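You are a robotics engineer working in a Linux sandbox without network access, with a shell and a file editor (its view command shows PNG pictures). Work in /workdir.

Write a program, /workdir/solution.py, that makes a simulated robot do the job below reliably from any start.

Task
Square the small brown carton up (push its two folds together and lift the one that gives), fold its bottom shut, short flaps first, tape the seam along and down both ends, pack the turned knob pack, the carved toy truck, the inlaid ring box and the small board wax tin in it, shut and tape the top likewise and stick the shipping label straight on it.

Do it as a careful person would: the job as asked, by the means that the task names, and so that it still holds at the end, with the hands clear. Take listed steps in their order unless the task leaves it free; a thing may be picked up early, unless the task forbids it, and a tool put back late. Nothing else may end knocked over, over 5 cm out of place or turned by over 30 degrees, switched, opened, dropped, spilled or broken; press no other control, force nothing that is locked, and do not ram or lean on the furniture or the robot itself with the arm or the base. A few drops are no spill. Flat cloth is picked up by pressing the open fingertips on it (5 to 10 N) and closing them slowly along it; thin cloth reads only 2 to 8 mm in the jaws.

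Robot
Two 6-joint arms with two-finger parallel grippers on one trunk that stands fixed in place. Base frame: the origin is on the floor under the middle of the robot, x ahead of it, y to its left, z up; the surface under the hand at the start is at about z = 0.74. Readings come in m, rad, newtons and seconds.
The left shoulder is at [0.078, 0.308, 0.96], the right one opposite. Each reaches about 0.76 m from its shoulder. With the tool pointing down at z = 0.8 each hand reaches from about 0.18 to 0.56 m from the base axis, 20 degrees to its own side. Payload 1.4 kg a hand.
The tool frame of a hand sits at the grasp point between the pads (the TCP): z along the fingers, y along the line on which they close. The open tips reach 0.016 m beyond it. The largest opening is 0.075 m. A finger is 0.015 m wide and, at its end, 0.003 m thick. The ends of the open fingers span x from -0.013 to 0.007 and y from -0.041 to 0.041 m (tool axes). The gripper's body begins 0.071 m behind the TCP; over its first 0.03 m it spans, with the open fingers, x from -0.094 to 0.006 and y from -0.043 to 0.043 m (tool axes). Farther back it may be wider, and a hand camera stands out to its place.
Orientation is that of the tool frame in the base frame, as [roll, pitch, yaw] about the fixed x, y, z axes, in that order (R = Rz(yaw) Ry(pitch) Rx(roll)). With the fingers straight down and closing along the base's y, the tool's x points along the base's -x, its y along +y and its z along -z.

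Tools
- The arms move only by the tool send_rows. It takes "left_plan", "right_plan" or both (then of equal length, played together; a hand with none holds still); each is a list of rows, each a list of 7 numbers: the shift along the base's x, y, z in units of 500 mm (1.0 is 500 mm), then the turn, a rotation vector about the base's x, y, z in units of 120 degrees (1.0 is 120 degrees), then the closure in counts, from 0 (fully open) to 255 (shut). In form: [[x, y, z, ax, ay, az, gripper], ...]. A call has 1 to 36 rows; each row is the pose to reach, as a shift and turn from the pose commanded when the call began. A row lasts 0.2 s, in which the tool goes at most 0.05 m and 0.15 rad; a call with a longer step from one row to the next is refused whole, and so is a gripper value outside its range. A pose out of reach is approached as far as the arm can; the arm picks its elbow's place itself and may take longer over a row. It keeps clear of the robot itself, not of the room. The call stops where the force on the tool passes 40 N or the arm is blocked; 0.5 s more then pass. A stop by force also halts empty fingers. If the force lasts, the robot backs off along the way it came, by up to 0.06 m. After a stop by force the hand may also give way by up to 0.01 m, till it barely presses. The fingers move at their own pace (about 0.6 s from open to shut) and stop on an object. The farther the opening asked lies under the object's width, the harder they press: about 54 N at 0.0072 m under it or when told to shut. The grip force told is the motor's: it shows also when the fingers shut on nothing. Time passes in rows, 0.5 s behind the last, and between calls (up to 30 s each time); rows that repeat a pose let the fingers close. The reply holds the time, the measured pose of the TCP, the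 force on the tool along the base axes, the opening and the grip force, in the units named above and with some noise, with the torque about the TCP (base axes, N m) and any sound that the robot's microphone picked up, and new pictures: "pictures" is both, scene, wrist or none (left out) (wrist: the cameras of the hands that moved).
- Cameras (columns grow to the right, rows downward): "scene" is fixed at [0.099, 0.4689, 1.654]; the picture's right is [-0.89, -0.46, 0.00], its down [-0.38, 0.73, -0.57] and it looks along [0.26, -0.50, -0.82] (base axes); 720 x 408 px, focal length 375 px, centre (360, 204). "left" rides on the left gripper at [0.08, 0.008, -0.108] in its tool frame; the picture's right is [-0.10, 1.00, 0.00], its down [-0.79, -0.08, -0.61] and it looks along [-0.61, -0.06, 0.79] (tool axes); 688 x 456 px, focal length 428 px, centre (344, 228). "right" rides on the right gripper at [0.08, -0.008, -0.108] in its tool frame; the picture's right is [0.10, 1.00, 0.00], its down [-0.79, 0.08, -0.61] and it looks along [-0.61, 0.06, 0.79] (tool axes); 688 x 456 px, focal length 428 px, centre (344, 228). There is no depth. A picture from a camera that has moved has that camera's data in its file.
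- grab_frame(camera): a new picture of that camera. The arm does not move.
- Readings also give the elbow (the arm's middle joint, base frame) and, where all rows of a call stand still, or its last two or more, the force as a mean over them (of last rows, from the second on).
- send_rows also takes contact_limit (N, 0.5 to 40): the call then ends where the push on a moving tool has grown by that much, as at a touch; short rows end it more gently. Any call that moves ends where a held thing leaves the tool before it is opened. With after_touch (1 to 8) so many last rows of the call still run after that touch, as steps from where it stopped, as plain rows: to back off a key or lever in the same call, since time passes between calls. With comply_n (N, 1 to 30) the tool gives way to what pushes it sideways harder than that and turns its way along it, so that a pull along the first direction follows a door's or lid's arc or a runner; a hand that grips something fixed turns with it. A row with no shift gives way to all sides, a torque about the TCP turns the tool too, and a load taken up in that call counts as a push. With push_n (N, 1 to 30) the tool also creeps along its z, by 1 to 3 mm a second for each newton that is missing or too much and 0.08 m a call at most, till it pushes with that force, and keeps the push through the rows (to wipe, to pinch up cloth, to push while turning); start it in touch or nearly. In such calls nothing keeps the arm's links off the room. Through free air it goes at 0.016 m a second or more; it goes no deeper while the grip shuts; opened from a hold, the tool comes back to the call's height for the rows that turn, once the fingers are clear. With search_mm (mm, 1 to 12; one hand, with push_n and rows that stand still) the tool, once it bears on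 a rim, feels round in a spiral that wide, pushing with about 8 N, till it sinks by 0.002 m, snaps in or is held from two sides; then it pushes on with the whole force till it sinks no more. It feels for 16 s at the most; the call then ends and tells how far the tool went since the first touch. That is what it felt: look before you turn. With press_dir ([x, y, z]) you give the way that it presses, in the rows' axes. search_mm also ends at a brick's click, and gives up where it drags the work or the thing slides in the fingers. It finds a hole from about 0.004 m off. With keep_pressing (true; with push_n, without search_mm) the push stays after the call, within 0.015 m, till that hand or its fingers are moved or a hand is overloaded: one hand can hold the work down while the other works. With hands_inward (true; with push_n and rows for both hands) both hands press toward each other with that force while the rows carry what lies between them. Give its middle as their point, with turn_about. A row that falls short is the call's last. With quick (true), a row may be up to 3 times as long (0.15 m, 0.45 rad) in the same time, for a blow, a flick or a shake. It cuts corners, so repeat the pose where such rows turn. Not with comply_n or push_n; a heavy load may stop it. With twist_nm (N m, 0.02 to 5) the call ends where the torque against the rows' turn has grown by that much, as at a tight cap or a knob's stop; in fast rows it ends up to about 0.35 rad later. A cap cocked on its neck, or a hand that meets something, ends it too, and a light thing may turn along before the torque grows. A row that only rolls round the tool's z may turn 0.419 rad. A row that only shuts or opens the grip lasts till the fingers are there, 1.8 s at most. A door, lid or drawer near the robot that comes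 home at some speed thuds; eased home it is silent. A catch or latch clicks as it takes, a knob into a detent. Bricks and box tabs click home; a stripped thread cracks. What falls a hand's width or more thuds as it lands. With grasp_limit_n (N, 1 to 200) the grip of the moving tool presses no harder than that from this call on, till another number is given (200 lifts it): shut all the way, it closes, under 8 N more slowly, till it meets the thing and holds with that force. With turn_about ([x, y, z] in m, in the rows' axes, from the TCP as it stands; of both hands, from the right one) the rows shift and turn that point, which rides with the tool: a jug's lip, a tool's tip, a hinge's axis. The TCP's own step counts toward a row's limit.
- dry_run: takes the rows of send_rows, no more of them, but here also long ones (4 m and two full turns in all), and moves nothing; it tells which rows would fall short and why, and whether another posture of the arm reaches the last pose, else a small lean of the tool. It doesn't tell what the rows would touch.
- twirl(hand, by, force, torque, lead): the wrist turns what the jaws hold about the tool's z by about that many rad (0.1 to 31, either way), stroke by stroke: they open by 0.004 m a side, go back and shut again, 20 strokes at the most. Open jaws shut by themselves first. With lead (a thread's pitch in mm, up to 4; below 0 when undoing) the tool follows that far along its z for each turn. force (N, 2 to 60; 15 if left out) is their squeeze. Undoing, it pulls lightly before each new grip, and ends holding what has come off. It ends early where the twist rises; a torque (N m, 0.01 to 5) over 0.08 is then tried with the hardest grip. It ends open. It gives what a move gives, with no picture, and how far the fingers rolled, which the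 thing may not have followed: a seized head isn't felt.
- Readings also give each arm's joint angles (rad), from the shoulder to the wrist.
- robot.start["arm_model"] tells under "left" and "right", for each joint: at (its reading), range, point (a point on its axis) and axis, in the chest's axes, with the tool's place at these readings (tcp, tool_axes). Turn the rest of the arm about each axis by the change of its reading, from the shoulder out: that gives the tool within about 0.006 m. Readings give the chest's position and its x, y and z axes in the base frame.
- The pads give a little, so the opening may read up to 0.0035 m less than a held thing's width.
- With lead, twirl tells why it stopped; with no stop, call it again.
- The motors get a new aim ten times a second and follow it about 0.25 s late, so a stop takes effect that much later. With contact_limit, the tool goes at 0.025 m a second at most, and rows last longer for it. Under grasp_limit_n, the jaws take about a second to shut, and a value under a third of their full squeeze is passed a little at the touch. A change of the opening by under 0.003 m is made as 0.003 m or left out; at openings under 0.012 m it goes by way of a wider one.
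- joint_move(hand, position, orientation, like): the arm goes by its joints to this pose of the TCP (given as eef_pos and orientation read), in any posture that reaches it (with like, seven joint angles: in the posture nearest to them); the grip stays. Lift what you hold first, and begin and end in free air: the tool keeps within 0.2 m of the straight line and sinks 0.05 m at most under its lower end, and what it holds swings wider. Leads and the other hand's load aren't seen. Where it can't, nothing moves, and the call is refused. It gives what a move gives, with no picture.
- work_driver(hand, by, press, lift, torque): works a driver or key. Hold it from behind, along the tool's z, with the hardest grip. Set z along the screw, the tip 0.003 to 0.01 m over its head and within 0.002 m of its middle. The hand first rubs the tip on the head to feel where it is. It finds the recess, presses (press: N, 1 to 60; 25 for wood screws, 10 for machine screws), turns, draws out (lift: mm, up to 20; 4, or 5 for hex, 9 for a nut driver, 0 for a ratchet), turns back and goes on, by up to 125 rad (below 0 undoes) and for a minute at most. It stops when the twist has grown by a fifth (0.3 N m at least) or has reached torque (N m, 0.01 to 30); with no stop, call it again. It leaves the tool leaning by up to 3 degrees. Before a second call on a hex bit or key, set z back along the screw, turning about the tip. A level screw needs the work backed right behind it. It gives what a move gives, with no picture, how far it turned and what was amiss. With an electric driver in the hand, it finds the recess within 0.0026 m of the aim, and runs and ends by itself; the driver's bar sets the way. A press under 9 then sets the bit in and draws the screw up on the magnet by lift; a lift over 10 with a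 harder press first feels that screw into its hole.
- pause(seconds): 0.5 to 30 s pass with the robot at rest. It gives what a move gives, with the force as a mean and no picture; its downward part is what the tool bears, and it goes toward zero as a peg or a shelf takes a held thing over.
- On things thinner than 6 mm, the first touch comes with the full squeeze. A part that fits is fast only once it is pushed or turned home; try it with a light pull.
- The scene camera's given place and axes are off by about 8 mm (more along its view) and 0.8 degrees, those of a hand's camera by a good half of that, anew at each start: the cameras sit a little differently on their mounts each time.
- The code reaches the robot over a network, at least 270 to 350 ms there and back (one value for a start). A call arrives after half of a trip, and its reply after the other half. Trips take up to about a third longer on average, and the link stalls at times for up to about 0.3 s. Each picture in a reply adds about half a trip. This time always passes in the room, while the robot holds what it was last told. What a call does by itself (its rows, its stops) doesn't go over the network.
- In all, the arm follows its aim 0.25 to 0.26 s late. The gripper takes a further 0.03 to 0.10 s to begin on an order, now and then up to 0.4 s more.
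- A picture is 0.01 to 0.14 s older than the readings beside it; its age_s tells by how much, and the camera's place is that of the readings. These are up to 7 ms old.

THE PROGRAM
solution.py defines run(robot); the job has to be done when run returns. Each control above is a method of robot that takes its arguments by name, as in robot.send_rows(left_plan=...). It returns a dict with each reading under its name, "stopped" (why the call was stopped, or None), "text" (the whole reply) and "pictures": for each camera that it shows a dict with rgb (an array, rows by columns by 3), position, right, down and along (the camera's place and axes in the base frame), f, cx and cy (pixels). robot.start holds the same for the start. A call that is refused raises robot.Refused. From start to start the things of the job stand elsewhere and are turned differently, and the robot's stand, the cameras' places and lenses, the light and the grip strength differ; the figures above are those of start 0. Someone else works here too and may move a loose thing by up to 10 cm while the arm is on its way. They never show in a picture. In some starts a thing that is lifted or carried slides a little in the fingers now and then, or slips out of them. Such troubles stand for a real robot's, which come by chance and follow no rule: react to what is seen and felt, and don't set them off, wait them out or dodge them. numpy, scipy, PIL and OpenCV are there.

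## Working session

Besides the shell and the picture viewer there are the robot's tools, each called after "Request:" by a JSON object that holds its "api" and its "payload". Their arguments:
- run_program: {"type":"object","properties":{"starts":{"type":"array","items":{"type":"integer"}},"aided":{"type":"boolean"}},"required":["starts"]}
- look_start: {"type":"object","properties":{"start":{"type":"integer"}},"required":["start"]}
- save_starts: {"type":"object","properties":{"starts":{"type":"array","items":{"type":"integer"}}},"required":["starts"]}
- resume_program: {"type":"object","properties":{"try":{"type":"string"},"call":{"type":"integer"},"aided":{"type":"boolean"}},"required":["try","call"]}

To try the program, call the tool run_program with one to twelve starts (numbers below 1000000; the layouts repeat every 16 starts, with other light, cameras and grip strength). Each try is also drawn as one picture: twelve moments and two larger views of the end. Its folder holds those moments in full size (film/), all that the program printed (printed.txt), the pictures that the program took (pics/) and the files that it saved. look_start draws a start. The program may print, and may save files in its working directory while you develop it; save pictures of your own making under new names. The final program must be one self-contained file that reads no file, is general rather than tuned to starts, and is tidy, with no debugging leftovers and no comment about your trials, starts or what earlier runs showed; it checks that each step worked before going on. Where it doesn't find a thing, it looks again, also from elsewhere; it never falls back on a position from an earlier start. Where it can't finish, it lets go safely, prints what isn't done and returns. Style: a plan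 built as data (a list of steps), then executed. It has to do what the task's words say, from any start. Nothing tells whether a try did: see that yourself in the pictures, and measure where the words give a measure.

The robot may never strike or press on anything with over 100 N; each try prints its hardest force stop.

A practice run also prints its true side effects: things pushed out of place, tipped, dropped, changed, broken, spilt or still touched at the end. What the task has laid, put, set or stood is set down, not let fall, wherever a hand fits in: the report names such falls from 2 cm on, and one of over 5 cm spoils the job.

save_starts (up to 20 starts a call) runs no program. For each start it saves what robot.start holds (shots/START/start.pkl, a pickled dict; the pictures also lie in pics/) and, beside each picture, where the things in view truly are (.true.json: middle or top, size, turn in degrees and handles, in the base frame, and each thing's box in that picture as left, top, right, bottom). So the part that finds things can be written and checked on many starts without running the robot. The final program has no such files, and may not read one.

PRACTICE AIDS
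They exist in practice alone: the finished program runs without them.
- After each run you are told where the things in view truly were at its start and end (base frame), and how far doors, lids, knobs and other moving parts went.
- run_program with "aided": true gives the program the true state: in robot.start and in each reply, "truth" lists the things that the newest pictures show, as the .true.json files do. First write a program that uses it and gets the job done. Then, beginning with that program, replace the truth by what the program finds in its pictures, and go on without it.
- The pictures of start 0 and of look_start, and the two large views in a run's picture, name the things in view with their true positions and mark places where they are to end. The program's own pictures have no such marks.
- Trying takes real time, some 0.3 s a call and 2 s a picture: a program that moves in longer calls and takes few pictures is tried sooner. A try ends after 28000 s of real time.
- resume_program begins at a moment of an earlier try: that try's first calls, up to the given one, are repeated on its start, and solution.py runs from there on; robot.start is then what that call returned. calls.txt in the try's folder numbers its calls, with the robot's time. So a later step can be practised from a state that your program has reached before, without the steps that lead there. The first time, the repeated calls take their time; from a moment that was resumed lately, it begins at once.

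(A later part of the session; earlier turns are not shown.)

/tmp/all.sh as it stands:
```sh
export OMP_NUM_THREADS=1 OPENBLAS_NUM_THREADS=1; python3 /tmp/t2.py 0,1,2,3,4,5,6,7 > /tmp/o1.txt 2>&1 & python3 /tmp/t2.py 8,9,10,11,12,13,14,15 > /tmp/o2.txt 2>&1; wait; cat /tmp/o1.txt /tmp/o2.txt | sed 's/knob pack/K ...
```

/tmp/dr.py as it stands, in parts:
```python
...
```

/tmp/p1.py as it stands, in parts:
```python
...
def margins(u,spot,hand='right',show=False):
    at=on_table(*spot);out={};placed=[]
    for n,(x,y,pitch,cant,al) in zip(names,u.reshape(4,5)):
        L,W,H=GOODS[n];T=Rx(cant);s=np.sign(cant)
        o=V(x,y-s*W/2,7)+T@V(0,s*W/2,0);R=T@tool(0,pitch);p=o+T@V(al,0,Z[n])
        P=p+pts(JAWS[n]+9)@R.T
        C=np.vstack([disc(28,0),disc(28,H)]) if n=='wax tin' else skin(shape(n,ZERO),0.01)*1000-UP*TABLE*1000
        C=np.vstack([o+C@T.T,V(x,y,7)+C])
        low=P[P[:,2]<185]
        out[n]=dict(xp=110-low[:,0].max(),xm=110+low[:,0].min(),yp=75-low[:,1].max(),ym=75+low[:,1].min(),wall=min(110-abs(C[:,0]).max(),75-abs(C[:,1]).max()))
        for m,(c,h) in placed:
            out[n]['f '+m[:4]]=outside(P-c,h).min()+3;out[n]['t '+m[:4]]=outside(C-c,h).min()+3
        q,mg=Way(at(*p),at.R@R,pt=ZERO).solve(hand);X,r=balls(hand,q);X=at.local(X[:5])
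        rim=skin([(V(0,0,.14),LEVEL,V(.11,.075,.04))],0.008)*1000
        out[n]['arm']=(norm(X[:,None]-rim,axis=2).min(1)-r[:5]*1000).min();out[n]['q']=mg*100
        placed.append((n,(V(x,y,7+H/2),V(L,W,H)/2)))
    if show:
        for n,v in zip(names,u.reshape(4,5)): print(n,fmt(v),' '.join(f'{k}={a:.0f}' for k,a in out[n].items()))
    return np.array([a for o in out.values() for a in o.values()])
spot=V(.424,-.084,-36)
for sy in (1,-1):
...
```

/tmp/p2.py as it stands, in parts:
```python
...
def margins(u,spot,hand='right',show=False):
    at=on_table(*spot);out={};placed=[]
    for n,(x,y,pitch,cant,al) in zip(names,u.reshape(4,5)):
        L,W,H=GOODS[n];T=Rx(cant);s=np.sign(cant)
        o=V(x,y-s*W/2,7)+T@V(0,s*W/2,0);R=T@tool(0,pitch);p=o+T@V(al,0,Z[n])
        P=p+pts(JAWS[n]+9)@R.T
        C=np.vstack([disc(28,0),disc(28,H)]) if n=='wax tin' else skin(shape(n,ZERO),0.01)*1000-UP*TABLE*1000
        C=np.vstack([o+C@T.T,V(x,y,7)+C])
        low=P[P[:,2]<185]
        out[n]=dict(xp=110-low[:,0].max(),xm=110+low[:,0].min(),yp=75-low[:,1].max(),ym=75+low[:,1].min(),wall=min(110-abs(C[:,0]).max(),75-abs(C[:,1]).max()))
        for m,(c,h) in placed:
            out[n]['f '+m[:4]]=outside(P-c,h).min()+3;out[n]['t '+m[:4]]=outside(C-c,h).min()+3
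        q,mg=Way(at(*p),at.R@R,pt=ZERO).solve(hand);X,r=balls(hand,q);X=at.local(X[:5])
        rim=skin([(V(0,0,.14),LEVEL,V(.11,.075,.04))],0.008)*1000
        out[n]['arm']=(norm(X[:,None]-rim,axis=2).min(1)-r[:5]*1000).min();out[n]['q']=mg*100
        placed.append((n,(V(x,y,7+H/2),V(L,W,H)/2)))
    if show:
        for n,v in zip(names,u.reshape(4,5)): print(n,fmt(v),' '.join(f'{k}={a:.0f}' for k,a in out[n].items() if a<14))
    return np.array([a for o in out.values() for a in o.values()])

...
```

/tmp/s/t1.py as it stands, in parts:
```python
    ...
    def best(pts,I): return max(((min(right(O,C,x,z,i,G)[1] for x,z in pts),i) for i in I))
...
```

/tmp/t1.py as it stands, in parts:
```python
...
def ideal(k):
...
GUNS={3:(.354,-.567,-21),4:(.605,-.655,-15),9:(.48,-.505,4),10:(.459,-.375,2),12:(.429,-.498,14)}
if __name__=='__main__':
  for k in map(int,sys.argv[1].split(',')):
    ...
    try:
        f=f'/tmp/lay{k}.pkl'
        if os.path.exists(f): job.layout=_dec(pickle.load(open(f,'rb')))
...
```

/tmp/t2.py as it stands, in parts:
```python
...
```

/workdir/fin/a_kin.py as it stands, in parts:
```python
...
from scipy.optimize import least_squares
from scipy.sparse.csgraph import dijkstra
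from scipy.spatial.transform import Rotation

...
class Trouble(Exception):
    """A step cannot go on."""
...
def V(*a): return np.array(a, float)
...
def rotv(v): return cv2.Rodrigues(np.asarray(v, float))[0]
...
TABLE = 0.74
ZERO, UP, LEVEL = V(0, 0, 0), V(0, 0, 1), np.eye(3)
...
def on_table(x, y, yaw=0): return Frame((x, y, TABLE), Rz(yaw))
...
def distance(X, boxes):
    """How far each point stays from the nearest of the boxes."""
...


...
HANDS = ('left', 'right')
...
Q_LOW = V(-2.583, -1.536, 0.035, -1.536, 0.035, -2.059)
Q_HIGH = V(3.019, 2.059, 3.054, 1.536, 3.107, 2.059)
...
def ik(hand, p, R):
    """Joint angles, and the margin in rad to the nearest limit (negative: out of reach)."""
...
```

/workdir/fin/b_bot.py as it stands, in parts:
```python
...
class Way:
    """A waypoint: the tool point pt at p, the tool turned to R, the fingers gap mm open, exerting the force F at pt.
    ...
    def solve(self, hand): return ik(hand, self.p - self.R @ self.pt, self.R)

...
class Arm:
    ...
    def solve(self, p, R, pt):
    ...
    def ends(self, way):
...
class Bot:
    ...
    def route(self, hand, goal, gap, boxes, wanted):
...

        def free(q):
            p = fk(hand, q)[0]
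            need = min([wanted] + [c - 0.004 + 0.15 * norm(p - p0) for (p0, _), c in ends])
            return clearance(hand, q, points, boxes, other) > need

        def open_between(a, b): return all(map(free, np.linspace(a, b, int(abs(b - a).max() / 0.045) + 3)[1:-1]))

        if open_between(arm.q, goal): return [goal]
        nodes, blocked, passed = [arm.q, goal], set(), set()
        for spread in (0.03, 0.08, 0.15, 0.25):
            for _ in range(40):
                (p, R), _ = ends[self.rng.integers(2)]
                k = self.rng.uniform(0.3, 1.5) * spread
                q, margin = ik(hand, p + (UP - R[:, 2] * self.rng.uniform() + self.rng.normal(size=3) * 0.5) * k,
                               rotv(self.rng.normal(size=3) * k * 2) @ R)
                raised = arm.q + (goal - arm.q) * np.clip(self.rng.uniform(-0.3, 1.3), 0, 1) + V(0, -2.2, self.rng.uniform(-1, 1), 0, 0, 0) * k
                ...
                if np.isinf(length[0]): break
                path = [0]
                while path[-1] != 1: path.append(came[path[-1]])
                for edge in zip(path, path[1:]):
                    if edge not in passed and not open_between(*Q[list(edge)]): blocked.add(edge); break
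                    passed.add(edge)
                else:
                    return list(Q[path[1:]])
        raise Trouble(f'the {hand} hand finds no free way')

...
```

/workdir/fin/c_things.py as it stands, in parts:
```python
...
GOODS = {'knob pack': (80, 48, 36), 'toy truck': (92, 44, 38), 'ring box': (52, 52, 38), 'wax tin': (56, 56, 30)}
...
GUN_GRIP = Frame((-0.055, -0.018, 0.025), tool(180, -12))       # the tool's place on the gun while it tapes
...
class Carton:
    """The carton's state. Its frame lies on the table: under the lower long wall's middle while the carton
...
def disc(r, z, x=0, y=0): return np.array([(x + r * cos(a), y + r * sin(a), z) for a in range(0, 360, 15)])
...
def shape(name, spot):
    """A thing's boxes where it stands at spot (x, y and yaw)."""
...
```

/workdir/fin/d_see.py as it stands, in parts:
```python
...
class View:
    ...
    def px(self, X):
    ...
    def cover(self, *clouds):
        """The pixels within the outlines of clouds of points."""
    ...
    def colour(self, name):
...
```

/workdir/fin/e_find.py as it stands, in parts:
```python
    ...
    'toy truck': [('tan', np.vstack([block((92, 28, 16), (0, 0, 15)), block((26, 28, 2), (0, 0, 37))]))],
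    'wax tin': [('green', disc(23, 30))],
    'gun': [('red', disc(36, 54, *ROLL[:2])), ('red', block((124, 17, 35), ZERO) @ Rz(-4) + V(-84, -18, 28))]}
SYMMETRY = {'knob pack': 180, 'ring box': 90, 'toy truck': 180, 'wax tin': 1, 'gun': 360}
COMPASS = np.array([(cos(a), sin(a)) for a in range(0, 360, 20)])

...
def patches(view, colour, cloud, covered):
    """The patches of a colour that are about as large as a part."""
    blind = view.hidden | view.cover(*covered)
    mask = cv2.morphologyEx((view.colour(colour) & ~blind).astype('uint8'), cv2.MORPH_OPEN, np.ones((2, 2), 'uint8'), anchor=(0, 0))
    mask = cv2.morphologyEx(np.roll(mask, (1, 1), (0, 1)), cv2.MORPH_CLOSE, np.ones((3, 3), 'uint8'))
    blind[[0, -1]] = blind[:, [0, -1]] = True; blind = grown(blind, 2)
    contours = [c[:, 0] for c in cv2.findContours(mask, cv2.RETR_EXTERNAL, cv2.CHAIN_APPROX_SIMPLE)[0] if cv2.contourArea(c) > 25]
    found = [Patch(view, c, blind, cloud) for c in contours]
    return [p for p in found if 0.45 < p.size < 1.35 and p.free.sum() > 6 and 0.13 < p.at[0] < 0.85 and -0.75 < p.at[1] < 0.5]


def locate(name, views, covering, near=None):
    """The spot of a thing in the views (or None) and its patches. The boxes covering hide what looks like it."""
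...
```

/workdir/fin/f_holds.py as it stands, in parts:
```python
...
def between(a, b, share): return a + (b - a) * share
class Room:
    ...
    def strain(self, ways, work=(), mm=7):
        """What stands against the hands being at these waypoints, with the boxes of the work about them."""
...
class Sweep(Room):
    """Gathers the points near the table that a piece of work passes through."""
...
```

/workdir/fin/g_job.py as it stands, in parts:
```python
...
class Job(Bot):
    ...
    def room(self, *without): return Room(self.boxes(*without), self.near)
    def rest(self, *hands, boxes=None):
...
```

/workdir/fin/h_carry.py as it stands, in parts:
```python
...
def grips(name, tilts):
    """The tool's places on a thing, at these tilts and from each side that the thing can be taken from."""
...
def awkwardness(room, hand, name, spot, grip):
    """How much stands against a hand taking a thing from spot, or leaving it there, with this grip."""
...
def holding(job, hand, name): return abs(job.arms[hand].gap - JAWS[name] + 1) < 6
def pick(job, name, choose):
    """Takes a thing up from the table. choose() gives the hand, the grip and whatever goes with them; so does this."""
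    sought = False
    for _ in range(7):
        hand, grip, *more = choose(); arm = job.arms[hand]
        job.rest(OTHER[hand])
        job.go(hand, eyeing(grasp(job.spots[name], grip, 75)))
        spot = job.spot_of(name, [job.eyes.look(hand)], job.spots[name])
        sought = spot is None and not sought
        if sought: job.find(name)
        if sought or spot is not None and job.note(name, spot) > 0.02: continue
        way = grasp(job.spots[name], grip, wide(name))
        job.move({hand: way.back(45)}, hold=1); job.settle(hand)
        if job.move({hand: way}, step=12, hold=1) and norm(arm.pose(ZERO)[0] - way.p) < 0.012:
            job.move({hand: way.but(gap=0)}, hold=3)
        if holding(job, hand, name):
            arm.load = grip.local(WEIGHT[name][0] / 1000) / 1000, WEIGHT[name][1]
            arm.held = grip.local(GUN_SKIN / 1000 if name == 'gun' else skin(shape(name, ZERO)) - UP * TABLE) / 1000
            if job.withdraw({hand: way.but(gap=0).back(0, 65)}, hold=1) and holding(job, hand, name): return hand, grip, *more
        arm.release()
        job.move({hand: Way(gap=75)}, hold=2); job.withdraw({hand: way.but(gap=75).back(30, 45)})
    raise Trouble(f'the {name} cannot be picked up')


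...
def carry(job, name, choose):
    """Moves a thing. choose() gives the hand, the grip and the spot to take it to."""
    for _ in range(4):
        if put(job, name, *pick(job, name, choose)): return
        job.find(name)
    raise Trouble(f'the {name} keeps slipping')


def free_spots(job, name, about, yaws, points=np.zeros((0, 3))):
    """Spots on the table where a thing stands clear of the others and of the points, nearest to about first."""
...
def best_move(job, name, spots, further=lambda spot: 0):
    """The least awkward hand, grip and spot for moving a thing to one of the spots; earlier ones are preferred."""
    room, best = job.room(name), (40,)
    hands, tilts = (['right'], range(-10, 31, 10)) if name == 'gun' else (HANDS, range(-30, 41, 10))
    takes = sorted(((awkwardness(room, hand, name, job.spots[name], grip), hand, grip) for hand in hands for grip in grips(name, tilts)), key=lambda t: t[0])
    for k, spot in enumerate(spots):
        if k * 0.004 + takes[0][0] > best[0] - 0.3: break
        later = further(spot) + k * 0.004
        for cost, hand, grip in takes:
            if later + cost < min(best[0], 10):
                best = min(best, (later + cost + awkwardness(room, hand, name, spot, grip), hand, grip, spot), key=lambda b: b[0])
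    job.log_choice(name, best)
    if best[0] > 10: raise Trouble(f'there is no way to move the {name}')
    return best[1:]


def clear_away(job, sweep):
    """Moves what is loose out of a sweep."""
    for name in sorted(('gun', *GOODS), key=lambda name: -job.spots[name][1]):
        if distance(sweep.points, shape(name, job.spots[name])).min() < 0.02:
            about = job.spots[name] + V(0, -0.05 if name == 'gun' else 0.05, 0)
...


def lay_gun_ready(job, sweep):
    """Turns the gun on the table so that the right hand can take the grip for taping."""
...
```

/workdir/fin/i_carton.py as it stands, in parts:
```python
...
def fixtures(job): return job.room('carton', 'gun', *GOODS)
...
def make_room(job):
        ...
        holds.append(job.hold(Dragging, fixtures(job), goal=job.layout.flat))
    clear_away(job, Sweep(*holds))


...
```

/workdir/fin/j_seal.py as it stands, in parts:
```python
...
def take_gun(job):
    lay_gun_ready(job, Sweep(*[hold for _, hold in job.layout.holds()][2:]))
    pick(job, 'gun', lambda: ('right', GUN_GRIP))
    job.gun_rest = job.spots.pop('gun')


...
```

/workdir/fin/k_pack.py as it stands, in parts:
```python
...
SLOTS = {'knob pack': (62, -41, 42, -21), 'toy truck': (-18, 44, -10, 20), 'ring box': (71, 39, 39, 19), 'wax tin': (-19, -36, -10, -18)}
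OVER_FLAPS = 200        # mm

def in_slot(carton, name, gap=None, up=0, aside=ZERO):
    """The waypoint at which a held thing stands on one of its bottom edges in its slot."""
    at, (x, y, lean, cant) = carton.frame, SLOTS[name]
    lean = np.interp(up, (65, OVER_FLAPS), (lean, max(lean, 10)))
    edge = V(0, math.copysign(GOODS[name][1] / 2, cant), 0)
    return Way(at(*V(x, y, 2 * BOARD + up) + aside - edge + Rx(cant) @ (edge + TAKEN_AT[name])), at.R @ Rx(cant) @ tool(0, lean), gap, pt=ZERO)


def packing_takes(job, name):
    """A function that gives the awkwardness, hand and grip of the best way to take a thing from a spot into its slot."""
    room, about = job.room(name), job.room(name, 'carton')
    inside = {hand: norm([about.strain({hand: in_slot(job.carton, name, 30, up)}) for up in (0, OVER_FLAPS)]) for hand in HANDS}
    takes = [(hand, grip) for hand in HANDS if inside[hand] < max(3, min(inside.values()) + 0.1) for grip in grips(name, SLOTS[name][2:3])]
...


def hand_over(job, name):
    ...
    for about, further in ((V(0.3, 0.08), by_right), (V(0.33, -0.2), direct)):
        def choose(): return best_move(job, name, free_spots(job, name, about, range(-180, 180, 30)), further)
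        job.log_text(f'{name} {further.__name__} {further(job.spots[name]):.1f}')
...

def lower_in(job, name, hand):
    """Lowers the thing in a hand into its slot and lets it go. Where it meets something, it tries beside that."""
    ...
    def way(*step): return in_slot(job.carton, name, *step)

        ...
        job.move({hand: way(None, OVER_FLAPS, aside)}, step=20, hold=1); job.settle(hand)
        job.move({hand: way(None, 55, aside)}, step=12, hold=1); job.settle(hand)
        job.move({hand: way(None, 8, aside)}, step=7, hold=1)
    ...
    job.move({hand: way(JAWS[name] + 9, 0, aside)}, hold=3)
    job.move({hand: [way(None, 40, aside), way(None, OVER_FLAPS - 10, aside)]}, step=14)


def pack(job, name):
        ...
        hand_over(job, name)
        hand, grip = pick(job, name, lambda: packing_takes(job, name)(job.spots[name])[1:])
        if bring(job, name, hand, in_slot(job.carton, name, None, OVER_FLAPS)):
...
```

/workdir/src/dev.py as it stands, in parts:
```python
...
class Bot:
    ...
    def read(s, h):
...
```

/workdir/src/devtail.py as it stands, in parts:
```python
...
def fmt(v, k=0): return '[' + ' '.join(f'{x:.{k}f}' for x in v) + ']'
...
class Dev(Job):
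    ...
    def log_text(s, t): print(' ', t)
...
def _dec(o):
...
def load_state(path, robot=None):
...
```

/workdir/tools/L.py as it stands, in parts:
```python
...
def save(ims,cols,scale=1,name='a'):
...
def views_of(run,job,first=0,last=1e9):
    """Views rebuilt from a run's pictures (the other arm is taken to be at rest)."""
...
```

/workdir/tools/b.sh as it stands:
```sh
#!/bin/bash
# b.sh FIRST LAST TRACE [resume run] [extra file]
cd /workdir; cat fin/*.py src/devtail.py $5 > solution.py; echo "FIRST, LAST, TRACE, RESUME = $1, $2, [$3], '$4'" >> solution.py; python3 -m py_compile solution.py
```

```bash
cd /workdir; python3 - <<'E'
s=open('fin/b_bot.py').read()
a=s.index("        if open_between(arm.q, goal): return [goal]");b=s.index("        raise Trouble(f'the {hand} hand finds no free way')")
s=s[:a]+'''        def shortened(path):
            k = next(k for k in range(len(path) - 1, 0, -1) if k == 1 or open_between(path[0], path[k]))
            return [path[k]] + (shortened(path[k:]) if k + 1 < len(path) else [])

        def guesses(k):
            """Postures about k from the ends of the way, or that far above it."""
            (p, R), _ = ends[self.rng.integers(2)]
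            q, margin = ik(hand, p + (UP - R[:, 2] * self.rng.uniform() + self.rng.normal(size=3) * 0.5) * k, rotv(self.rng.normal(size=3) * k * 2) @ R)
            yield arm.q + (goal - arm.q) * np.clip(self.rng.uniform(-0.3, 1.3), 0, 1) + V(0, -2.2, self.rng.uniform(-1, 1), 0, 0, 0) * k
            if margin > 0.08: yield from (q, q + (goal - arm.q) * self.rng.uniform(-0.6, 0.6) * (self.rng.random(6) < 0.5))

        if open_between(arm.q, goal): return [goal]
        trees = [[arm.q]], [[goal]]     # the free paths from each end
        for spread in np.linspace(0.02, 0.3, 300):
            for q in guesses(spread * self.rng.uniform(0.3, 1.5)):
                if (q < Q_LOW + 0.08).any() or (q > Q_HIGH - 0.08).any() or not free(q): continue
                reached = []
                for paths in trees:
                    nearest = sorted(paths, key=lambda path: norm((path[-1] - q) * V(1, 1, 1, 0.6, 0.6, 0.4)))[:2]
                    path = next((path for path in nearest if open_between(path[-1], q)), None)
                    if path: paths.append(path + [q]); reached.append(path)
                if len(reached) == 2: return shortened(reached[0] + [q] + reached[1][::-1])
'''+s[b:]
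open('fin/b_bot.py','w').write(s)
s=open('fin/a_kin.py').read().replace("from scipy.sparse.csgraph import dijkstra\n","");open('fin/a_kin.py','w').write(s)
E
bash /tmp/all.sh
```

```text
== 0 K d 3.3 T 2.6 l40 [277 40 90] T d 1.8 R d 0.1 W d 14.8 W 40.0TROUBLE there is no way to move the W cpu 6 t 154
== 1 K 0.3 l10 [395 160 -150] K d 0.1 T 0.2 l0 [275 120 150] T d 0.1 R 1.9 l40 [255 120 0] R d 0.1 W d 9.3 W 9.7 r10 [275 -260 -180]TROUBLE the right arm cannot reach [ 0.385 -0.16 0.979] cpu 32 t 258
== 2 K d 1.4 T 3.9 l10 [352 220 60] T d 50.0 T 0.5 r40 [392 -280 -30] R 0.1 l0 [352 200 -120] R d 0.1 W 1.7 l20 [352 120 -150] W d 18.7 W 40.0TROUBLE there is no way to move the W cpu 33 t 259
== 3 K 4.3 l10 [421 160 -150] K d 0.5 T d 0.0 R d 4.3 R 0.5 r30 [301 -260 60] W d 10.4 W 8.6 r20 [301 -280 -60]TROUBLE the right arm cannot reach [ 0.377 -0.164 0.979] cpu 30 t 225
== 4 K 3.8 l10 [500 120 0] K d 3.6 T 1.6 l10 [400 120 0] T d 50.0 T 0.2 r30 [380 -280 90] R 0.4 l30 [400 140 -150] R d 0.1 W 1.6 l0 [380 120 -180] W d 18.5 W 40.0TROUBLE there is no way to move the W cpu 21 t 274
== 5 K d 3.4 T d 50.0 T 0.3 r30 [319 -220 -90] R 0.2 l0 [319 160 -120] R d 0.1 W d 13.8 W 40.0TROUBLE there is no way to move the W cpu 9 t 204
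== 6 K 1.6 l20 [277 160 90] K d 3.1 T 1.6 l0 [297 160 -120] T d 50.0 T 0.3 r30 [317 -260 -90] R 0.2 l0 [317 180 -120] R d 0.1 W d 11.2 W 40.0TROUBLE there is no way to move the W cpu 32 t 265
== 7 K d 1.5 T 2.6 l0 [335 220 -120] T d 50.0 T 0.5 r40 [335 -280 120] R 0.1 l0 [335 200 -120] R d 0.1 W 1.7 l30 [315 100 -180] W d 15.1 W 40.0TROUBLE there is no way to move the W cpu 32 t 253
== 8 K d 3.3 T 1.7 l10 [375 120 -180] T d 50.0 T 0.2 r30 [335 -260 -90] R 0.9 l20 [395 140 -60] R d 0.4 W 1.6 l0 [355 120 -180] W d 19.1 W 40.0TROUBLE there is no way to move the W cpu 32 t 251
== 9 K 1.3 l20 [261 80 -90] K d 1.1 T 1.6 l10 [281 80 -120] T d 10.2 T 0.3 r30 [301 -220 -90] R 1.0 l0 [321 140 -120] R d 0.1 W 1.6 l20 [281 80 -180] W d 17.3 W 40.0TROUBLE there is no way to move the W cpu 48 t 284
== 10 K 1.6 l10 [305 80 30] K d 14.6 K 4.7 r10 [305 -280 -60] T d 50.0 T 0.3 r30 [305 -240 -90] R 1.3 l0 [305 100 -120] R d 1.2 W 1.5 l0 [305 80 -180] W d 14.4 W 40.0TROUBLE there is no way to move the W cpu 41 t 295
== 11 K d 2.7 T 0.2 l0 [275 120 -30] T d 0.0 R 0.4 l40 [315 80 -30] R d 0.1 W 1.6 l20 [295 80 -180] W d 10.2 W 9.9 r20 [295 -260 -180]TROUBLE the right arm cannot reach [ 0.385 -0.152 0.979] cpu 40 t 269
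== 12 K d 2.2 T d 50.0 T 1.8 r30 [310 -240 90] R 1.8 l40 [290 80 -120] R d 3.8 W 1.6 l0 [290 80 -150] W d 13.7 W 40.0TROUBLE there is no way to move the W cpu 48 t 230
== 13 K 0.7 l30 [439 140 0] K d 0.2 T 1.6 l0 [319 160 -120] T d 50.0 T 0.6 r20 [279 -280 -90] R 1.6 l30 [339 120 150] R d 0.1 W d 9.3 W 9.6 r10 [279 -260 -30]TROUBLE the right arm cannot reach [ 0.384 -0.159 0.979] cpu 32 t 292
== 14 K 1.8 l10 [255 20 -120] K d 11.7 K 1.6 r10 [315 -280 -120] T 0.9 l20 [275 0 60] T d 0.0 R 1.5 l10 [335 180 -120] R d 0.1 W d 11.2 W 40.0TROUBLE there is no way to move the W cpu 43 t 261
== 15 K 1.7 l20 [275 100 90] K d 1.3 T 1.5 l0 [295 80 -150] T d 9.7 T 0.4 r0 [335 -240 120] R 1.3 l10 [315 140 -120] R d 0.1 W 1.7 l0 [295 100 -180] W d 17.5 W 40.0TROUBLE there is no way to move the W cpu 54 t 272
```

```bash
cd /workdir; python3 - <<'E'
s=open('fin/k_pack.py').read()
s=s.replace('''    at, (x, y, lean, cant) = carton.frame, SLOTS[name]
    lean = np.interp(up, (65, OVER_FLAPS), (lean, max(lean, 10)))
''','''    at, (x, _, lean, _) = carton.frame, SLOTS[name]
    x, y, lean, cant = between(V(*SLOTS[name]), V(x, 0, max(lean, 10), 0), np.interp(up, (INSIDE, OVER_FLAPS), (0, 1)))
''').replace('OVER_FLAPS = 200        # mm','INSIDE, OVER_FLAPS = 65, 200    # mm above the slot')
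s=s.replace('for up in (0, OVER_FLAPS)]','for up in (0, INSIDE, OVER_FLAPS)]').replace('way(None, 55, aside)','way(None, INSIDE, aside)').replace('[way(None, 40, aside), way(None, OVER_FLAPS - 10, aside)]','[way(None, INSIDE, aside), way(None, OVER_FLAPS)]')
open('fin/k_pack.py','w').write(s)
E
cat > /tmp/v.py <<'E'
src=open('/tmp/t1.py').read();exec(src[:src.index("if __name__")])
for k in (0,1,4):
    job=ideal(k);job.layout=_dec(pickle.load(open(f'/tmp/lay{k}.pkl','rb')));job.carton=Carton(job.layout.standing,False,90,lower=[90]*4);room=fixtures(job)
    for n in GOODS:
        for h in HANDS:
            print(k,n[:4],h[0],*[fmt(room.strain({h:in_slot(job.carton,n,30,up)}),0).replace('0','.').replace(' ','') for up in (0,65,200)],fmt(np.degrees(in_slot(job.carton,n,30,65).solve(h)[0])),end=' | ')
        print()
E
python3 /tmp/v.py
```

```text
0 knob l [........] [........] [2.......] [45 49 76 11 77 18] | 0 knob r [........] [........] [........] [34 45 78 63 136 69] | 
0 toy  l [13.......] [15.......] [11.......] [49 80 14 100 108 12] | 0 toy  r [........] [........] [2.......] [23 35 94 37 72 64] | 
0 ring l [........] [........] [4.......] [50 55 61 25 111 -5] | 0 ring r [........] [........] [........] [30 28 109 12 120 68] | 
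0 wax  l [11.......] [13.......] [1........] [45 79 14 96 72 1] | 0 wax  r [........] [3.......] [1.......] [25 54 62 85 88 67] | 
1 knob l [........] [1.......] [7.......] [49 62 52 21 81 21] | 1 knob r [........] [........] [........] [26 35 94 48 136 57] | 
1 toy  l [19.......] [21.......] [15.......] [53 80 14 101 107 17] | 1 toy  r [........] [........] [........] [14 32 99 39 70 54] | 
1 ring l [5.......] [6.......] [1........] [54 80 14 50 114 -1] | 1 ring r [........] [........] [........] [21 22 118 4 115 59] | 
1 wax  l [17.......] [18.......] [15.......] [49 80 14 94 71 6] | 1 wax  r [........] [........] [........] [18 48 73 80 91 59] | 
4 knob l [........] [........] [4.......] [44 55 64 16 77 17] | 4 knob r [........] [........] [........] [31 47 75 62 136 65] | 
4 toy  l [16.......] [18.......] [13.......] [48 80 14 99 108 11] | 4 toy  r [........] [........] [3.......] [20 39 88 41 72 61] | 
4 ring l [1.......] [2.......] [7.......] [49 64 45 32 110 -5] | 4 ring r [........] [........] [........] [27 30 105 12 119 65] | 
4 wax  l [14.......] [16.......] [12.......] [44 80 14 96 72 0] | 4 wax  r [........] [5.......] [2.......] [23 59 52 89 89 65] | 
```

```bash
cd /workdir; python3 - <<'E'
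s=open('/tmp/p1.py').read();s=s[:s.index('spot=V(.424')]
s=s.replace("out[n]['q']=mg*100","out[n]['q']=Way(at(*p)+UP*.065,at.R@R,pt=ZERO).solve(hand)[1]*70")
s+='''
spot=V(.44,-.098,-40)
for u0 in ([(56,43,35,21,0),(-30,-35,-10,-8,4),(64,-39,36,-19,0),(-26,35,-13,19,0)],[(62,-41,42,-21,0),(-18,44,-10,20,4),(71,39,39,19,0),(-19,-26,-10,-8,0)],
           [(62,-41,42,-21,0),(-25,48,-10,20,4),(-19,-26,-10,-8,0),(71,39,39,19,0)],[(-25,43,-5,21,15),(58,-45,30,-15,0),(-24,-26,-10,-8,0),(71,39,39,19,0)],
           [(-25,43,-5,21,15),(-20,-30,-5,-8,4),(71,-39,39,-19,0),(71,39,39,19,0)]):
    f=least_squares(lambda u:np.r_[np.exp(-margins(u,spot)/5)*8,u[3::5]/40,u[4::5]/V(1,1,1,1)],np.array(u0,float).ravel(),max_nfev=40);print(round(f.cost,2))
    margins(f.x,spot,show=True)
'''
s=s.replace("for k,a in out[n].items()))","for k,a in out[n].items() if a<10))")
open('/tmp/p2.py','w').write(s)
E
python3 /tmp/p2.py
```

```text
21.64
knob pack [61 41 35 20 0] yp=10 wall=9
toy truck [-21 -42 -12 -13 0] xm=10 ym=7 q=8
ring box [68 -39 39 -19 -0] ym=9 f knob=6
wax tin [-22 37 -11 19 0] xm=7 yp=7 wall=10 f toy =4 f ring=8
21.25
knob pack [61 -42 40 -21 0] xm=10 ym=10 wall=9
toy truck [-17 48 -11 20 0] wall=5
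ring box [72 38 40 19 -0] yp=9 f knob=7
wax tin [-18 -29 -10 -12 0] xm=8 ym=6 f toy =5 q=8
23.43
knob pack [62 -42 41 -21 0] xm=9 ym=10 wall=8
toy truck [-24 47 -13 20 1] xm=10 wall=6
ring box [-18 -26 -11 -10 0] ym=7 f toy =6
wax tin [70 37 37 18 -0] xp=9 yp=7 f knob=4
24.64
knob pack [-24 43 -13 21 1] xm=10 yp=8 wall=8
toy truck [58 -47 32 -18 -0] wall=6
ring box [-22 -27 -12 -10 0] xm=10 ym=6 f knob=5 f toy =9
wax tin [70 39 40 20 -0] yp=7 wall=8 f toy =6
21.38
knob pack [-21 37 -13 19 0] 
toy truck [-16 -30 -10 -9 0] 
ring box [67 -42 39 -21 -0] ym=9 wall=7
wax tin [67 37 36 18 -0] xp=8 yp=6 wall=10 f ring=3
```

```bash
cd /workdir; python3 - <<'E'
import re
s=open('fin/k_pack.py').read()
s=re.sub(r"SLOTS = \{.*\}","SLOTS = {'knob pack': (-21, 37, -13, 19), 'toy truck': (-16, -30, -10, -9), 'ring box': (67, -41, 38, -21), 'wax tin': (67, 38, 36, 18)}",s)
s=s.replace("V(x, 0, max(lean, 10), 0), np","V(x, 10, max(lean, 5), 8), np")
open('fin/k_pack.py','w').write(s)
E
bash /tmp/all.sh
```

```text
== 0 K 5.0 l0 [417 180 -150] K d 50.0 K 1.1 r40 [297 -200 -90] T 2.6 l40 [277 40 90] T d 1.8 R d 0.1 W d 1.7 cpu 9 t 264
== 1 K 1.7 l20 [375 140 -120] K d 50.0 K 1.1 r20 [275 -280 -90] T 0.2 l0 [275 120 150] T d 0.1 R 1.9 l40 [255 120 0] R d 0.1 W d 3.8 cpu 8 t 288
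== 2 K 2.7 l0 [372 200 -120] K d 50.0 K 0.8 r40 [392 -300 150] T 3.9 l10 [352 220 60] T d 50.0 T 0.5 r40 [392 -280 -30] R 0.1 l0 [352 200 -120] R d 0.1 W 0.6 l20 [332 140 0] W d 0.4 cpu 11 t 361
== 3 K 5.2 l10 [381 180 -120] K d 50.0 K 0.7 r30 [321 -300 -120] T d 0.0 R d 3.7 W d 0.1 cpu 4 t 218
== 4 K 11.3 l10 [500 100 -120]TROUBLE there is no way to move the K cpu 7 t 4
== 5 K 2.0 l30 [259 200 -90] K d 50.0 K 0.4 r30 [299 -220 -90] T d 50.0 T 0.3 r30 [319 -220 -90] R 0.2 l0 [319 160 -120] R d 0.1 W d 7.8 W 0.6 r0 [319 -220 60] cpu 9 t 339
== 6 K 1.6 l20 [277 160 90] K d 50.0 K 0.4 r30 [277 -240 90] T 1.6 l0 [297 160 -120] T d 50.0 T 0.3 r30 [317 -260 -90] R 0.2 l0 [317 180 -120] R d 0.1 W d 4.0 W 0.4 r10 [317 -260 90] cpu 14 t 383
== 7 K 3.0 l20 [335 220 60] K d 50.0 K 1.0 r40 [335 -300 -60] T 2.6 l0 [335 220 -120] T d 50.0 T 0.5 r40 [335 -280 120] R 0.1 l0 [335 200 -120] R d 0.1 W 0.5 l20 [315 120 -180] W d 0.4 cpu 11 t 367
== 8 K 8.4 l10 [475 100 -180] K d 50.0 K 6.3 r30 [335 -260 -90] T 1.7 l10 [375 120 -180] T d 50.0 T 0.2 r30 [335 -260 -90] R 0.8 l20 [395 140 -60] R d 0.3 W d 1.4 cpu 14 t 338
== 9 K 1.7 l20 [261 80 -90] K d 9.0 K 0.6 r0 [301 -220 120] T 1.6 l10 [281 80 -120] T d 10.2 T 0.3 r30 [301 -220 -90] R 1.0 l0 [321 140 -120] R d 0.1 W 1.0 l20 [321 140 -180] W d 0.1 cpu 20 t 370
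== 10 K 1.6 l10 [305 80 30] K d 50.0 K 0.6 r0 [305 -240 -60] T d 50.0 T 0.3 r30 [305 -240 -90] R 0.9 l0 [305 100 -120] R d 0.8 W 0.5 l0 [305 100 -180] W d 0.4 cpu 12 t 332
== 11 K 1.0 l0 [275 120 150] K d 0.0 T 0.2 l0 [275 120 -30] T d 0.0 R 0.4 l40 [315 80 -30] R d 0.1 W 0.2 l20 [315 80 -180] W d 0.1 cpu 4 t 290
== 12 K 0.2 l10 [250 120 -30] K d 0.0 T d 50.0 T 1.8 r30 [310 -240 90] R 1.8 l40 [290 80 -120] R d 3.2 W 0.9 l0 [310 100 -150] W d 0.7 cpu 15 t 299
== 13 K 1.7 l0 [419 140 30] K d 50.0 K 0.9 r30 [319 -300 60] T 1.6 l0 [319 160 -120] T d 50.0 T 0.6 r20 [279 -280 -90] R 1.6 l30 [339 120 150] R d 0.1 W d 0.8 cpu 10 t 326
== 14 K 0.2 l10 [255 20 -120] K d 0.0 T 0.9 l20 [275 0 60] T d 0.0 R 1.4 l10 [335 180 -120] R d 0.1 W d 0.1 cpu 9 t 275
== 15 K 1.7 l20 [295 100 60] K d 50.0 K 0.4 r30 [295 -220 90] T 1.5 l0 [295 80 -150] T d 9.7 T 0.4 r0 [335 -240 120] R 1.3 l10 [315 140 -120] R d 0.1 W 1.3 l0 [315 120 -180] W d 0.7 cpu 23 t 366
```

```bash
cd /workdir; python3 - <<'E'
s=open('fin/k_pack.py').read()
a=s.index('def packing_takes');b=s.index('def lower_in')
s=s[:a]+'''def packing_take(job, name):
    """A function that gives the awkwardness, hand and grip of the best way to take a thing from a spot into its slot."""
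    room, about = job.room(name), job.room(name, 'carton')
    inside = {hand: norm([about.strain({hand: in_slot(job.carton, name, 30, up)}) for up in (0, INSIDE, OVER_FLAPS)]) for hand in HANDS}
    takes = [(hand, grip) for hand in HANDS if inside[hand] < max(3, min(inside.values()) + 0.1) for grip in grips(name, SLOTS[name][2:3])]
    return lambda spot: min(((inside[hand] + awkwardness(room, hand, name, spot, grip), hand, grip) for hand, grip in takes), key=lambda t: t[0])


def hand_over(job, name):
    """Moves a thing to where a hand that reaches its slot can take it: first between the arms, then to the right one."""
    def move(about, further): return best_move(job, name, free_spots(job, name, about, range(-180, 180, 30)), further)

    def direct():
        take = packing_take(job, name)
        return lambda spot: take(spot)[0]

    def by_right():
        at_once, room = direct(), job.room(name)
        return lambda spot: min(at_once(spot), 1.5 + min(awkwardness(room, 'right', name, spot, grip) for grip in grips(name, (10, 30))))

    middle = V(max(0.28, job.near + 0.05), 0.12)
    if by_right()(job.spots[name]) > 4 and move(middle, by_right())[0] > 4.5:
        clear_away(job, on_table(*middle).origin + np.vstack([disc(r, 20) for r in (20, 50)]) / 1000, [other for other in GOODS if other != name])
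    for about, further in ((middle, by_right), (V(0.33, -0.2), direct)):
        job.log_text(f'{name} {further.__name__} {further()(job.spots[name]):.1f}')
        if further()(job.spots[name]) > 4: carry(job, name, lambda: move(about, further()))


'''+s[b:]
s=s.replace("hand, grip = pick(job, name, lambda: packing_takes(job, name)(job.spots[name])[1:])","hand, _ = pick(job, name, lambda: packing_take(job, name)(job.spots[name]))")
open('fin/k_pack.py','w').write(s)
s=open('fin/h_carry.py').read()
s=s.replace('''    """Takes a thing up from the table. choose() gives the hand, the grip and whatever goes with them; so does this."""''','''    """Takes a thing up from the table. choose() gives the awkwardness, the hand, the grip and whatever goes with them."""''')
s=s.replace('''        hand, grip, *more = choose(); arm = job.arms[hand]
''','''        cost, *choice = choose()
        if cost > 14: raise Trouble(f'there is no way to move the {name}')
        hand, grip = choice[:2]; arm = job.arms[hand]
''').replace("and holding(job, hand, name): return hand, grip, *more","and holding(job, hand, name): return choice")
s=s.replace('choose() gives the hand, the grip and the spot to take it to.','choose() gives the awkwardness, the hand, the grip and the spot to take it to.')
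s=s.replace('''    if best[0] > 10: raise Trouble(f'there is no way to move the {name}')
    return best[1:]''','''    return best''').replace('min(best[0], 10)','min(best[0], 14)').replace('"""The least awkward hand, grip and spot for moving','"""The least awkwardness, and its hand, grip and spot, for moving')
a=s.index('def clear_away');b=s.index('def lay_gun_ready')
s=s[:a]+'''def clear_away(job, points, names):
    """Moves those of the named things away that stand among the points."""
    for name in sorted(set(names) & set(job.spots), key=lambda name: -job.spots[name][1]):
        if distance(points, shape(name, job.spots[name])).min() < 0.02:
            about = job.spots[name] + V(0, -0.05 if name == 'gun' else 0.05, 0)
            yaws = (40, 20, 0, -20) if name == 'gun' else about[2] + V(0, 45, -45, 90, -90)
            carry(job, name, lambda: best_move(job, name, free_spots(job, name, about, yaws, points)))
            job.rest()


'''+s[b:]
open('fin/h_carry.py','w').write(s)
s=open('fin/i_carton.py').read().replace("clear_away(job, Sweep(*holds))","clear_away(job, Sweep(*holds).points, ('gun', *GOODS))");open('fin/i_carton.py','w').write(s)
s=open('fin/j_seal.py').read().replace("lambda: ('right', GUN_GRIP)","lambda: (0, 'right', GUN_GRIP)");open('fin/j_seal.py','w').write(s)
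E
python3 /tmp/t2.py 0,4,8 | sed 's/knob pack/K/;s/toy truck/T/;s/ring box/R/;s/wax tin/W/;s/. by_right.*//;s/direct/d/;s/#[0-9]* //;s/eft tilt//;s/ight tilt//' | tr -d '\n' | sed 's/==/\n==/g;s/  */ /g'; python3 tools/dr.py 085_start0 13 16; tools/b.sh 13 17 "" 085_start0
```

```text
== 0 K 4.8 l0 [447 208 -175] [417 180 -150] W 0.1 l20 [317 140 -37] [417 120 -82] K 1.5 l0 [447 208 -175] [297 120 -150] K d 50.0 K 0.4 r10 [297 120 -150] [297 -220 120] T 1.7 l30 [557 180 97] [297 120 60] T 1.7 l30 [557 180 97] [297 120 60] T d 50.0 T 0.2 r10 [297 120 60] [297 -220 -60] R d 0.1 W 0.4 l0 [417 120 -82] [317 140 -180] W 0.4 l0 [417 120 -82] [317 140 -180] W d 0.1 cpu 20 t 359
== 4 K 11.3 l10 [500 160 6] [500 100 -120] T 0.1 l30 [400 140 -77] [520 60 -77] K 3.1 l10 [500 160 6] [400 120 0] K d 50.0 K 0.2 r30 [400 120 0] [380 -280 90] T 1.7 l30 [520 60 -77] [400 120 0] T 1.7 l30 [520 60 -77] [400 120 0] T d 50.0 T 0.2 r30 [400 120 0] [380 -280 90] R 0.4 l30 [600 180 129] [400 140 -150] R 0.4 l30 [600 180 129] [400 140 -150] R d 0.1 W 0.2 l0 [460 240 106] [400 140 -180] W 0.2 l0 [460 240 106] [400 140 -180] W d 0.1 cpu 20 t 395
== 8 K 8.3 l10 [475 220 -153] [475 100 -180] T 0.1 l20 [386 133 -110] [455 100 -110] K 1.6 l10 [475 220 -153] [355 120 -150] K d 50.0 K 0.2 r30 [355 120 -150] [335 -260 -90] T 1.7 l20 [455 100 -110] [375 120 0] T 1.7 l20 [455 100 -110] [375 120 0] T d 50.0 T 0.2 r30 [375 120 0] [335 -260 90] R 0.7 l20 [560 164 139] [395 160 -150] R 0.7 l20 [560 164 139] [395 160 -150] R d 0.1 W d 1.4 cpu 12 t 357  knob pack #519 4.9 left tilt0 [445 213 -172] [437 160 -150]
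  ring box #519 0.0 left tilt0 [337 180 -101] [337 220 -101]
  wax tin #531 0.1 left tilt30 [325 87 -156] [417 120 -201]
  knob pack by_right 50.0
  knob pack #542 1.5 left tilt0 [445 213 -172] [297 120 -150]
  knob pack direct 50.0
  knob pack #552 0.2 right tilt10 [297 120 -150] [317 -220 150]
  knob pack miss [-0 -0 -1]
13 knob pack 131
  toy truck #575 0.5 left tilt40 [557 200 98] [277 40 90]
  toy truck by_right 50.0
  toy truck #575 0.5 left tilt40 [557 200 98] [277 40 90]
  toy truck direct 0.0
  toy truck miss [-1 -2 -2]
14 toy truck 198
  ring box by_right 0.1
  ring box direct 0.1
  ring box miss [-0 -1 -2]
15 ring box 233
  wax tin #611 0.3 left tilt0 [417 120 -201] [317 120 -180]
  wax tin by_right 5.3
  wax tin #611 0.3 left tilt0 [417 120 -201] [317 120 -180]
  wax tin direct 0.1
  wax tin miss [2 1 -1]
16 wax tin 291
```

```bash
cd /workdir; tools/b.sh 13 16 "" 085_start0
```

```text
(no output)
```

Request:
{"api": "resume_program", "payload": {"try": "085_start0", "call": 519, "aided": true}}

```text
start 0: the program ran to its end; ended at 1217 s after 31 calls; force stops 0; side effects: none; picture: runs/087_start0/film.png
truly, at the start (base frame, m): small brown carton middle [0.506, -0.221, 0.742], turned -89.0 degrees; turned knob pack middle [0.447, 0.208, 0.758], turned -175.0 degrees; small brown carton inside top [0.461, -0.222, 0.818], turned -89.0 degrees; carved toy truck middle [0.492, 0.017, 0.759], turned 97.0 degrees; inlaid ring box middle [0.363, -0.055, 0.759], turned -13.0 degrees; small board wax tin middle [0.323, 0.085, 0.755], turned -37.0 degrees; shipping label middle [0.594, 0.043, 0.815], turned -102.0 degrees; small brown carton left bottom flap middle [0.42, -0.188, 0.748], turned to 0.0 degrees (shut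 90.0, open 0.0); small brown carton front bottom flap middle [0.417, -0.223, 0.742], turned to 0.0 degrees (shut 90.0, open 0.0); small brown carton left wall middle [0.505, -0.186, 0.748], turned to 2.0 degrees (shut 90.0, open 0.0); small brown carton back bottom flap middle [0.42, -0.373, 0.751], turned to 0.0 degrees (shut 90.0, open 0.0); small brown carton back wall middle [0.509, -0.371, 0.751], turned to 178.0 degrees (shut 90.0, open 0.0); small brown carton left top flap middle [0.59, -0.184, 0.748], turned to 0.0 degrees (shut 90.0, open 0.0); small brown carton front top flap middle [0.595, -0.219, 0.742], turned to 0.0 degrees (shut 90.0, open 0.0); small brown carton back top flap middle [0.598, -0.369, 0.751], turned to 0.0 degrees (shut 90.0, open 0.0); label feeder middle [0.619, 0.038, 0.777], turned -102.0 degrees
truly, at the end (base frame, m): small brown carton middle [0.467, -0.029, 0.792], turned -37.0 degrees; turned knob pack middle [0.447, 0.208, 0.758], turned -175.0 degrees; small brown carton inside top [0.421, -0.09, 0.748], turned -37.0 degrees; carved toy truck middle [0.557, 0.187, 0.759], turned 96.0 degrees; inlaid ring box middle [0.337, 0.217, 0.759], turned -12.0 degrees; small board wax tin middle [0.323, 0.085, 0.755], turned -37.0 degrees; shipping label middle [0.594, 0.043, 0.815], turned -102.0 degrees; small brown carton left top flap middle [0.331, -0.023, 0.877], turned to 0.0 degrees (shut 90.0, open 0.0); small brown carton left wall middle [0.331, -0.023, 0.792], turned to 89.9 degrees (shut 90.0, open 0.0); small brown carton left bottom flap middle [0.362, -0.046, 0.746], turned to 89.9 degrees (shut 90.0, open 0.0); small brown carton front top flap middle [0.468, -0.027, 0.881], turned to -3.6 degrees (shut 90.0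, open 0.0); small brown carton front bottom flap middle [0.444, -0.059, 0.742], turned to 90.3 degrees (shut 90.0, open 0.0); red tape gun middle [0.363, -0.561, 0.769], turned 34.0 degrees; small brown carton back bottom flap middle [0.398, -0.121, 0.742], turned to 90.1 degrees (shut 90.0, open 0.0); small brown carton back top flap middle [0.375, -0.151, 0.881], turned to 0.8 degrees (shut 90.0, open 0.0); small brown carton back wall middle [0.375, -0.152, 0.792], turned to 90.1 degrees (shut 90.0, open 0.0)
truly, parts that move: small brown carton left bottom flap turns from 90 (shut) to 0 (open) degrees: 0 at the start, 0 to 89.9 on the way, 89.9 at the end; small brown carton front bottom flap turns from 90 (shut) to 0 (open) degrees: 0 at the start, 0 to 90.3 on the way, 90.3 at the end; small brown carton left wall turns from 90 (shut) to 0 (open) degrees: 2 at the start, 2 to 89.9 on the way, 89.9 at the end; small brown carton back bottom flap turns from 90 (shut) to 0 (open) degrees: 0 at the start, 0 to 90.1 on the way, 90.1 at the end; small brown carton back wall turns from 90 (shut) to 0 (open) degrees: 178 at the start, 90.1 to 178 on the way, 90.1 at the end; small brown carton left top flap turns from 90 (shut) to 0 (open) degrees: 0 at the start, 0 to 0 on the way, 0 at the end; small brown carton front top flap turns from 90 (shut) to 0 (open) degrees: 0 at the start, -3.6 to 0 on the way, -3.6 at the end; small brown carton back top flap turns from 90 (shut) to 0 (open) degrees: 0 at the start, 0 to 0.8 on the way, 0.8 at the end
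  knob pack #519 4.9 left tilt0 [445 213 -172] [437 160 -150]
  ring box #519 0.0 left tilt0 [337 180 -101] [337 220 -101]
  wax tin #536 0.1 left tilt30 [325 87 -156] [417 120 -201]
  wax tin #538 0.1 left tilt30 [312 120 -156] [417 120 -156]
  wax tin #540 0.1 left tilt30 [325 91 -157] [417 120 -201]
  wax tin #542 0.1 left tilt30 [312 120 -157] [417 120 -156]
  wax tin #544 0.1 left tilt30 [325 91 -157] [417 120 -201]
  wax tin #546 0.1 left tilt30 [313 120 -157] [417 120 -156]
  wax tin #548 0.1 left tilt30 [325 90 -157] [417 120 -201]
FAILED 13 knob pack #550: the wax tin cannot be picked up
```

```bash
cd /workdir; ls runs/087_start0/pics/*.png | head; cat > /tmp/v.py <<'E'
exec(open('/workdir/tools/L.py').read())
job=load_state('/workdir/runs/087_start0/fail.pkl');vs=views_of('087_start0',job)[-3:-1];ims=[]
for v in vs:
    s,own=locate('wax tin',[v],[],job.spots['wax tin']);print(s,[(round(p.size,2),p.free.sum()) for p in own])
    im=v.rgb.copy();im[v.colour('green')]=(0,255,0);im[v.hidden]//=2
    for u in v.px(on_table(*s).origin+disc(23,30)/1000): cv2.circle(im,tuple(map(int,u)),1,(255,0,255))
    ims.append(im)
save(ims,2,0.75)
E
python3 /tmp/v.py
```

```text
runs/087_start0/pics/582_scene.png
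runs/087_start0/pics/585_left.png
runs/087_start0/pics/601_left.png
runs/087_start0/pics/603_left.png
runs/087_start0/pics/605_left.png
runs/087_start0/pics/607_left.png
runs/087_start0/pics/609_left.png
runs/087_start0/pics/611_left.png
runs/087_start0/pics/613_left.png
[ 0.31272377  0.11969057 20.6834569 ] [(np.float64(0.92), np.int64(18))]
[3.25101106e-01 9.04203740e-02 9.90675053e+01] [(np.float64(0.98), np.int64(18))]
```

View /workdir/pics/a.png

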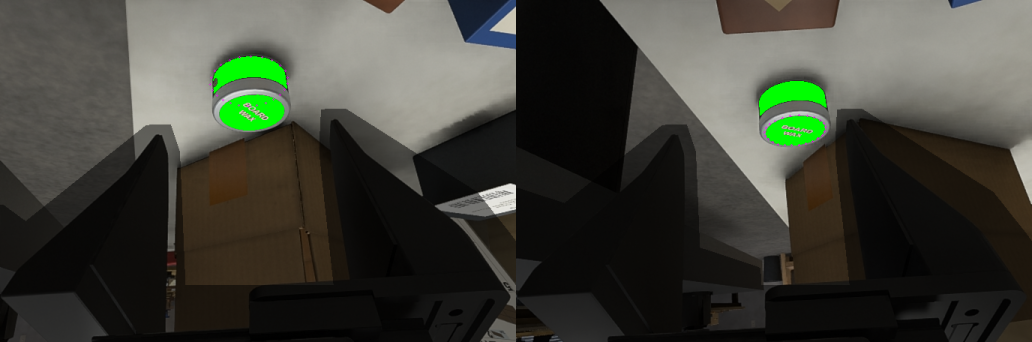

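```bash
cd /workdir; python3 - <<'E'
s=open('fin/e_find.py').read()
s=s.replace("'wax tin': [('green', disc(23, 30))],","'wax tin': [('green', np.vstack([disc(23, 30), disc(26, 19), disc(26, 1)]))],")
s=s.replace("cv2.MORPH_CLOSE, np.ones((3, 3), 'uint8'))","cv2.MORPH_CLOSE, np.ones((join, join), 'uint8'))")
s=s.replace("    blind = view.hidden | view.cover(*covered)\n","    blind = view.hidden | view.cover(*covered)\n    join = 3 + 2 * int(TIN_RIM * view.f / (view.p[2] - TABLE) / 2) * (colour == 'green')\n")
s=s.replace("COMPASS =","TIN_RIM = 0.013         # the grey rim that parts the tin's green top from its green side\nCOMPASS =",1)
open('fin/e_find.py','w').write(s)
E
cat > /tmp/v.py <<'E'
exec(open('/workdir/tools/L.py').read())
job=load_state('/workdir/runs/087_start0/fail.pkl')
print([fmt(locate('wax tin',[v],[],job.spots['wax tin'])[0][:2]*1000) for v in views_of('087_start0',job)[-3:]])
for r in ('064_start0','064_start3','064_start4','064_start10','064_start13'):
    job=load_state(f'/workdir/runs/{r}/s1.pkl');vs=views_of(r,job)[:22];s=job.spots['wax tin']
    one=[locate('wax tin',[v],[],s)[0] for v in vs]
    print(r,fmt(s[:2]*1000),fmt(locate('wax tin',vs,[])[0][:2]*1000),*[fmt((o-s)[:2]*1000) for o in one if o is not None])
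E
python3 /tmp/v.py
```

```text
['[324 88]', '[325 90]', '[324 88]']
064_start0 [325 87] [324 88] [1 2] [-2 -0] [0 -1]
064_start3 [284 168] [281 167] [-3 -0] [-2 -0] [-8 -2] [1 0]
064_start4 [387 -76] [385 -75] [-0 2] [-1 0] [1 1] [-5 1] [-5 2] [-7 5]
064_start10 [424 333] [422 331] [-2 -3] [0 0]
064_start13 [276 51] [275 53] [-1 3] [1 1]
```

```bash
cd /workdir; tools/b.sh 13 16 "" 085_start0
```

```text
(no output)
```

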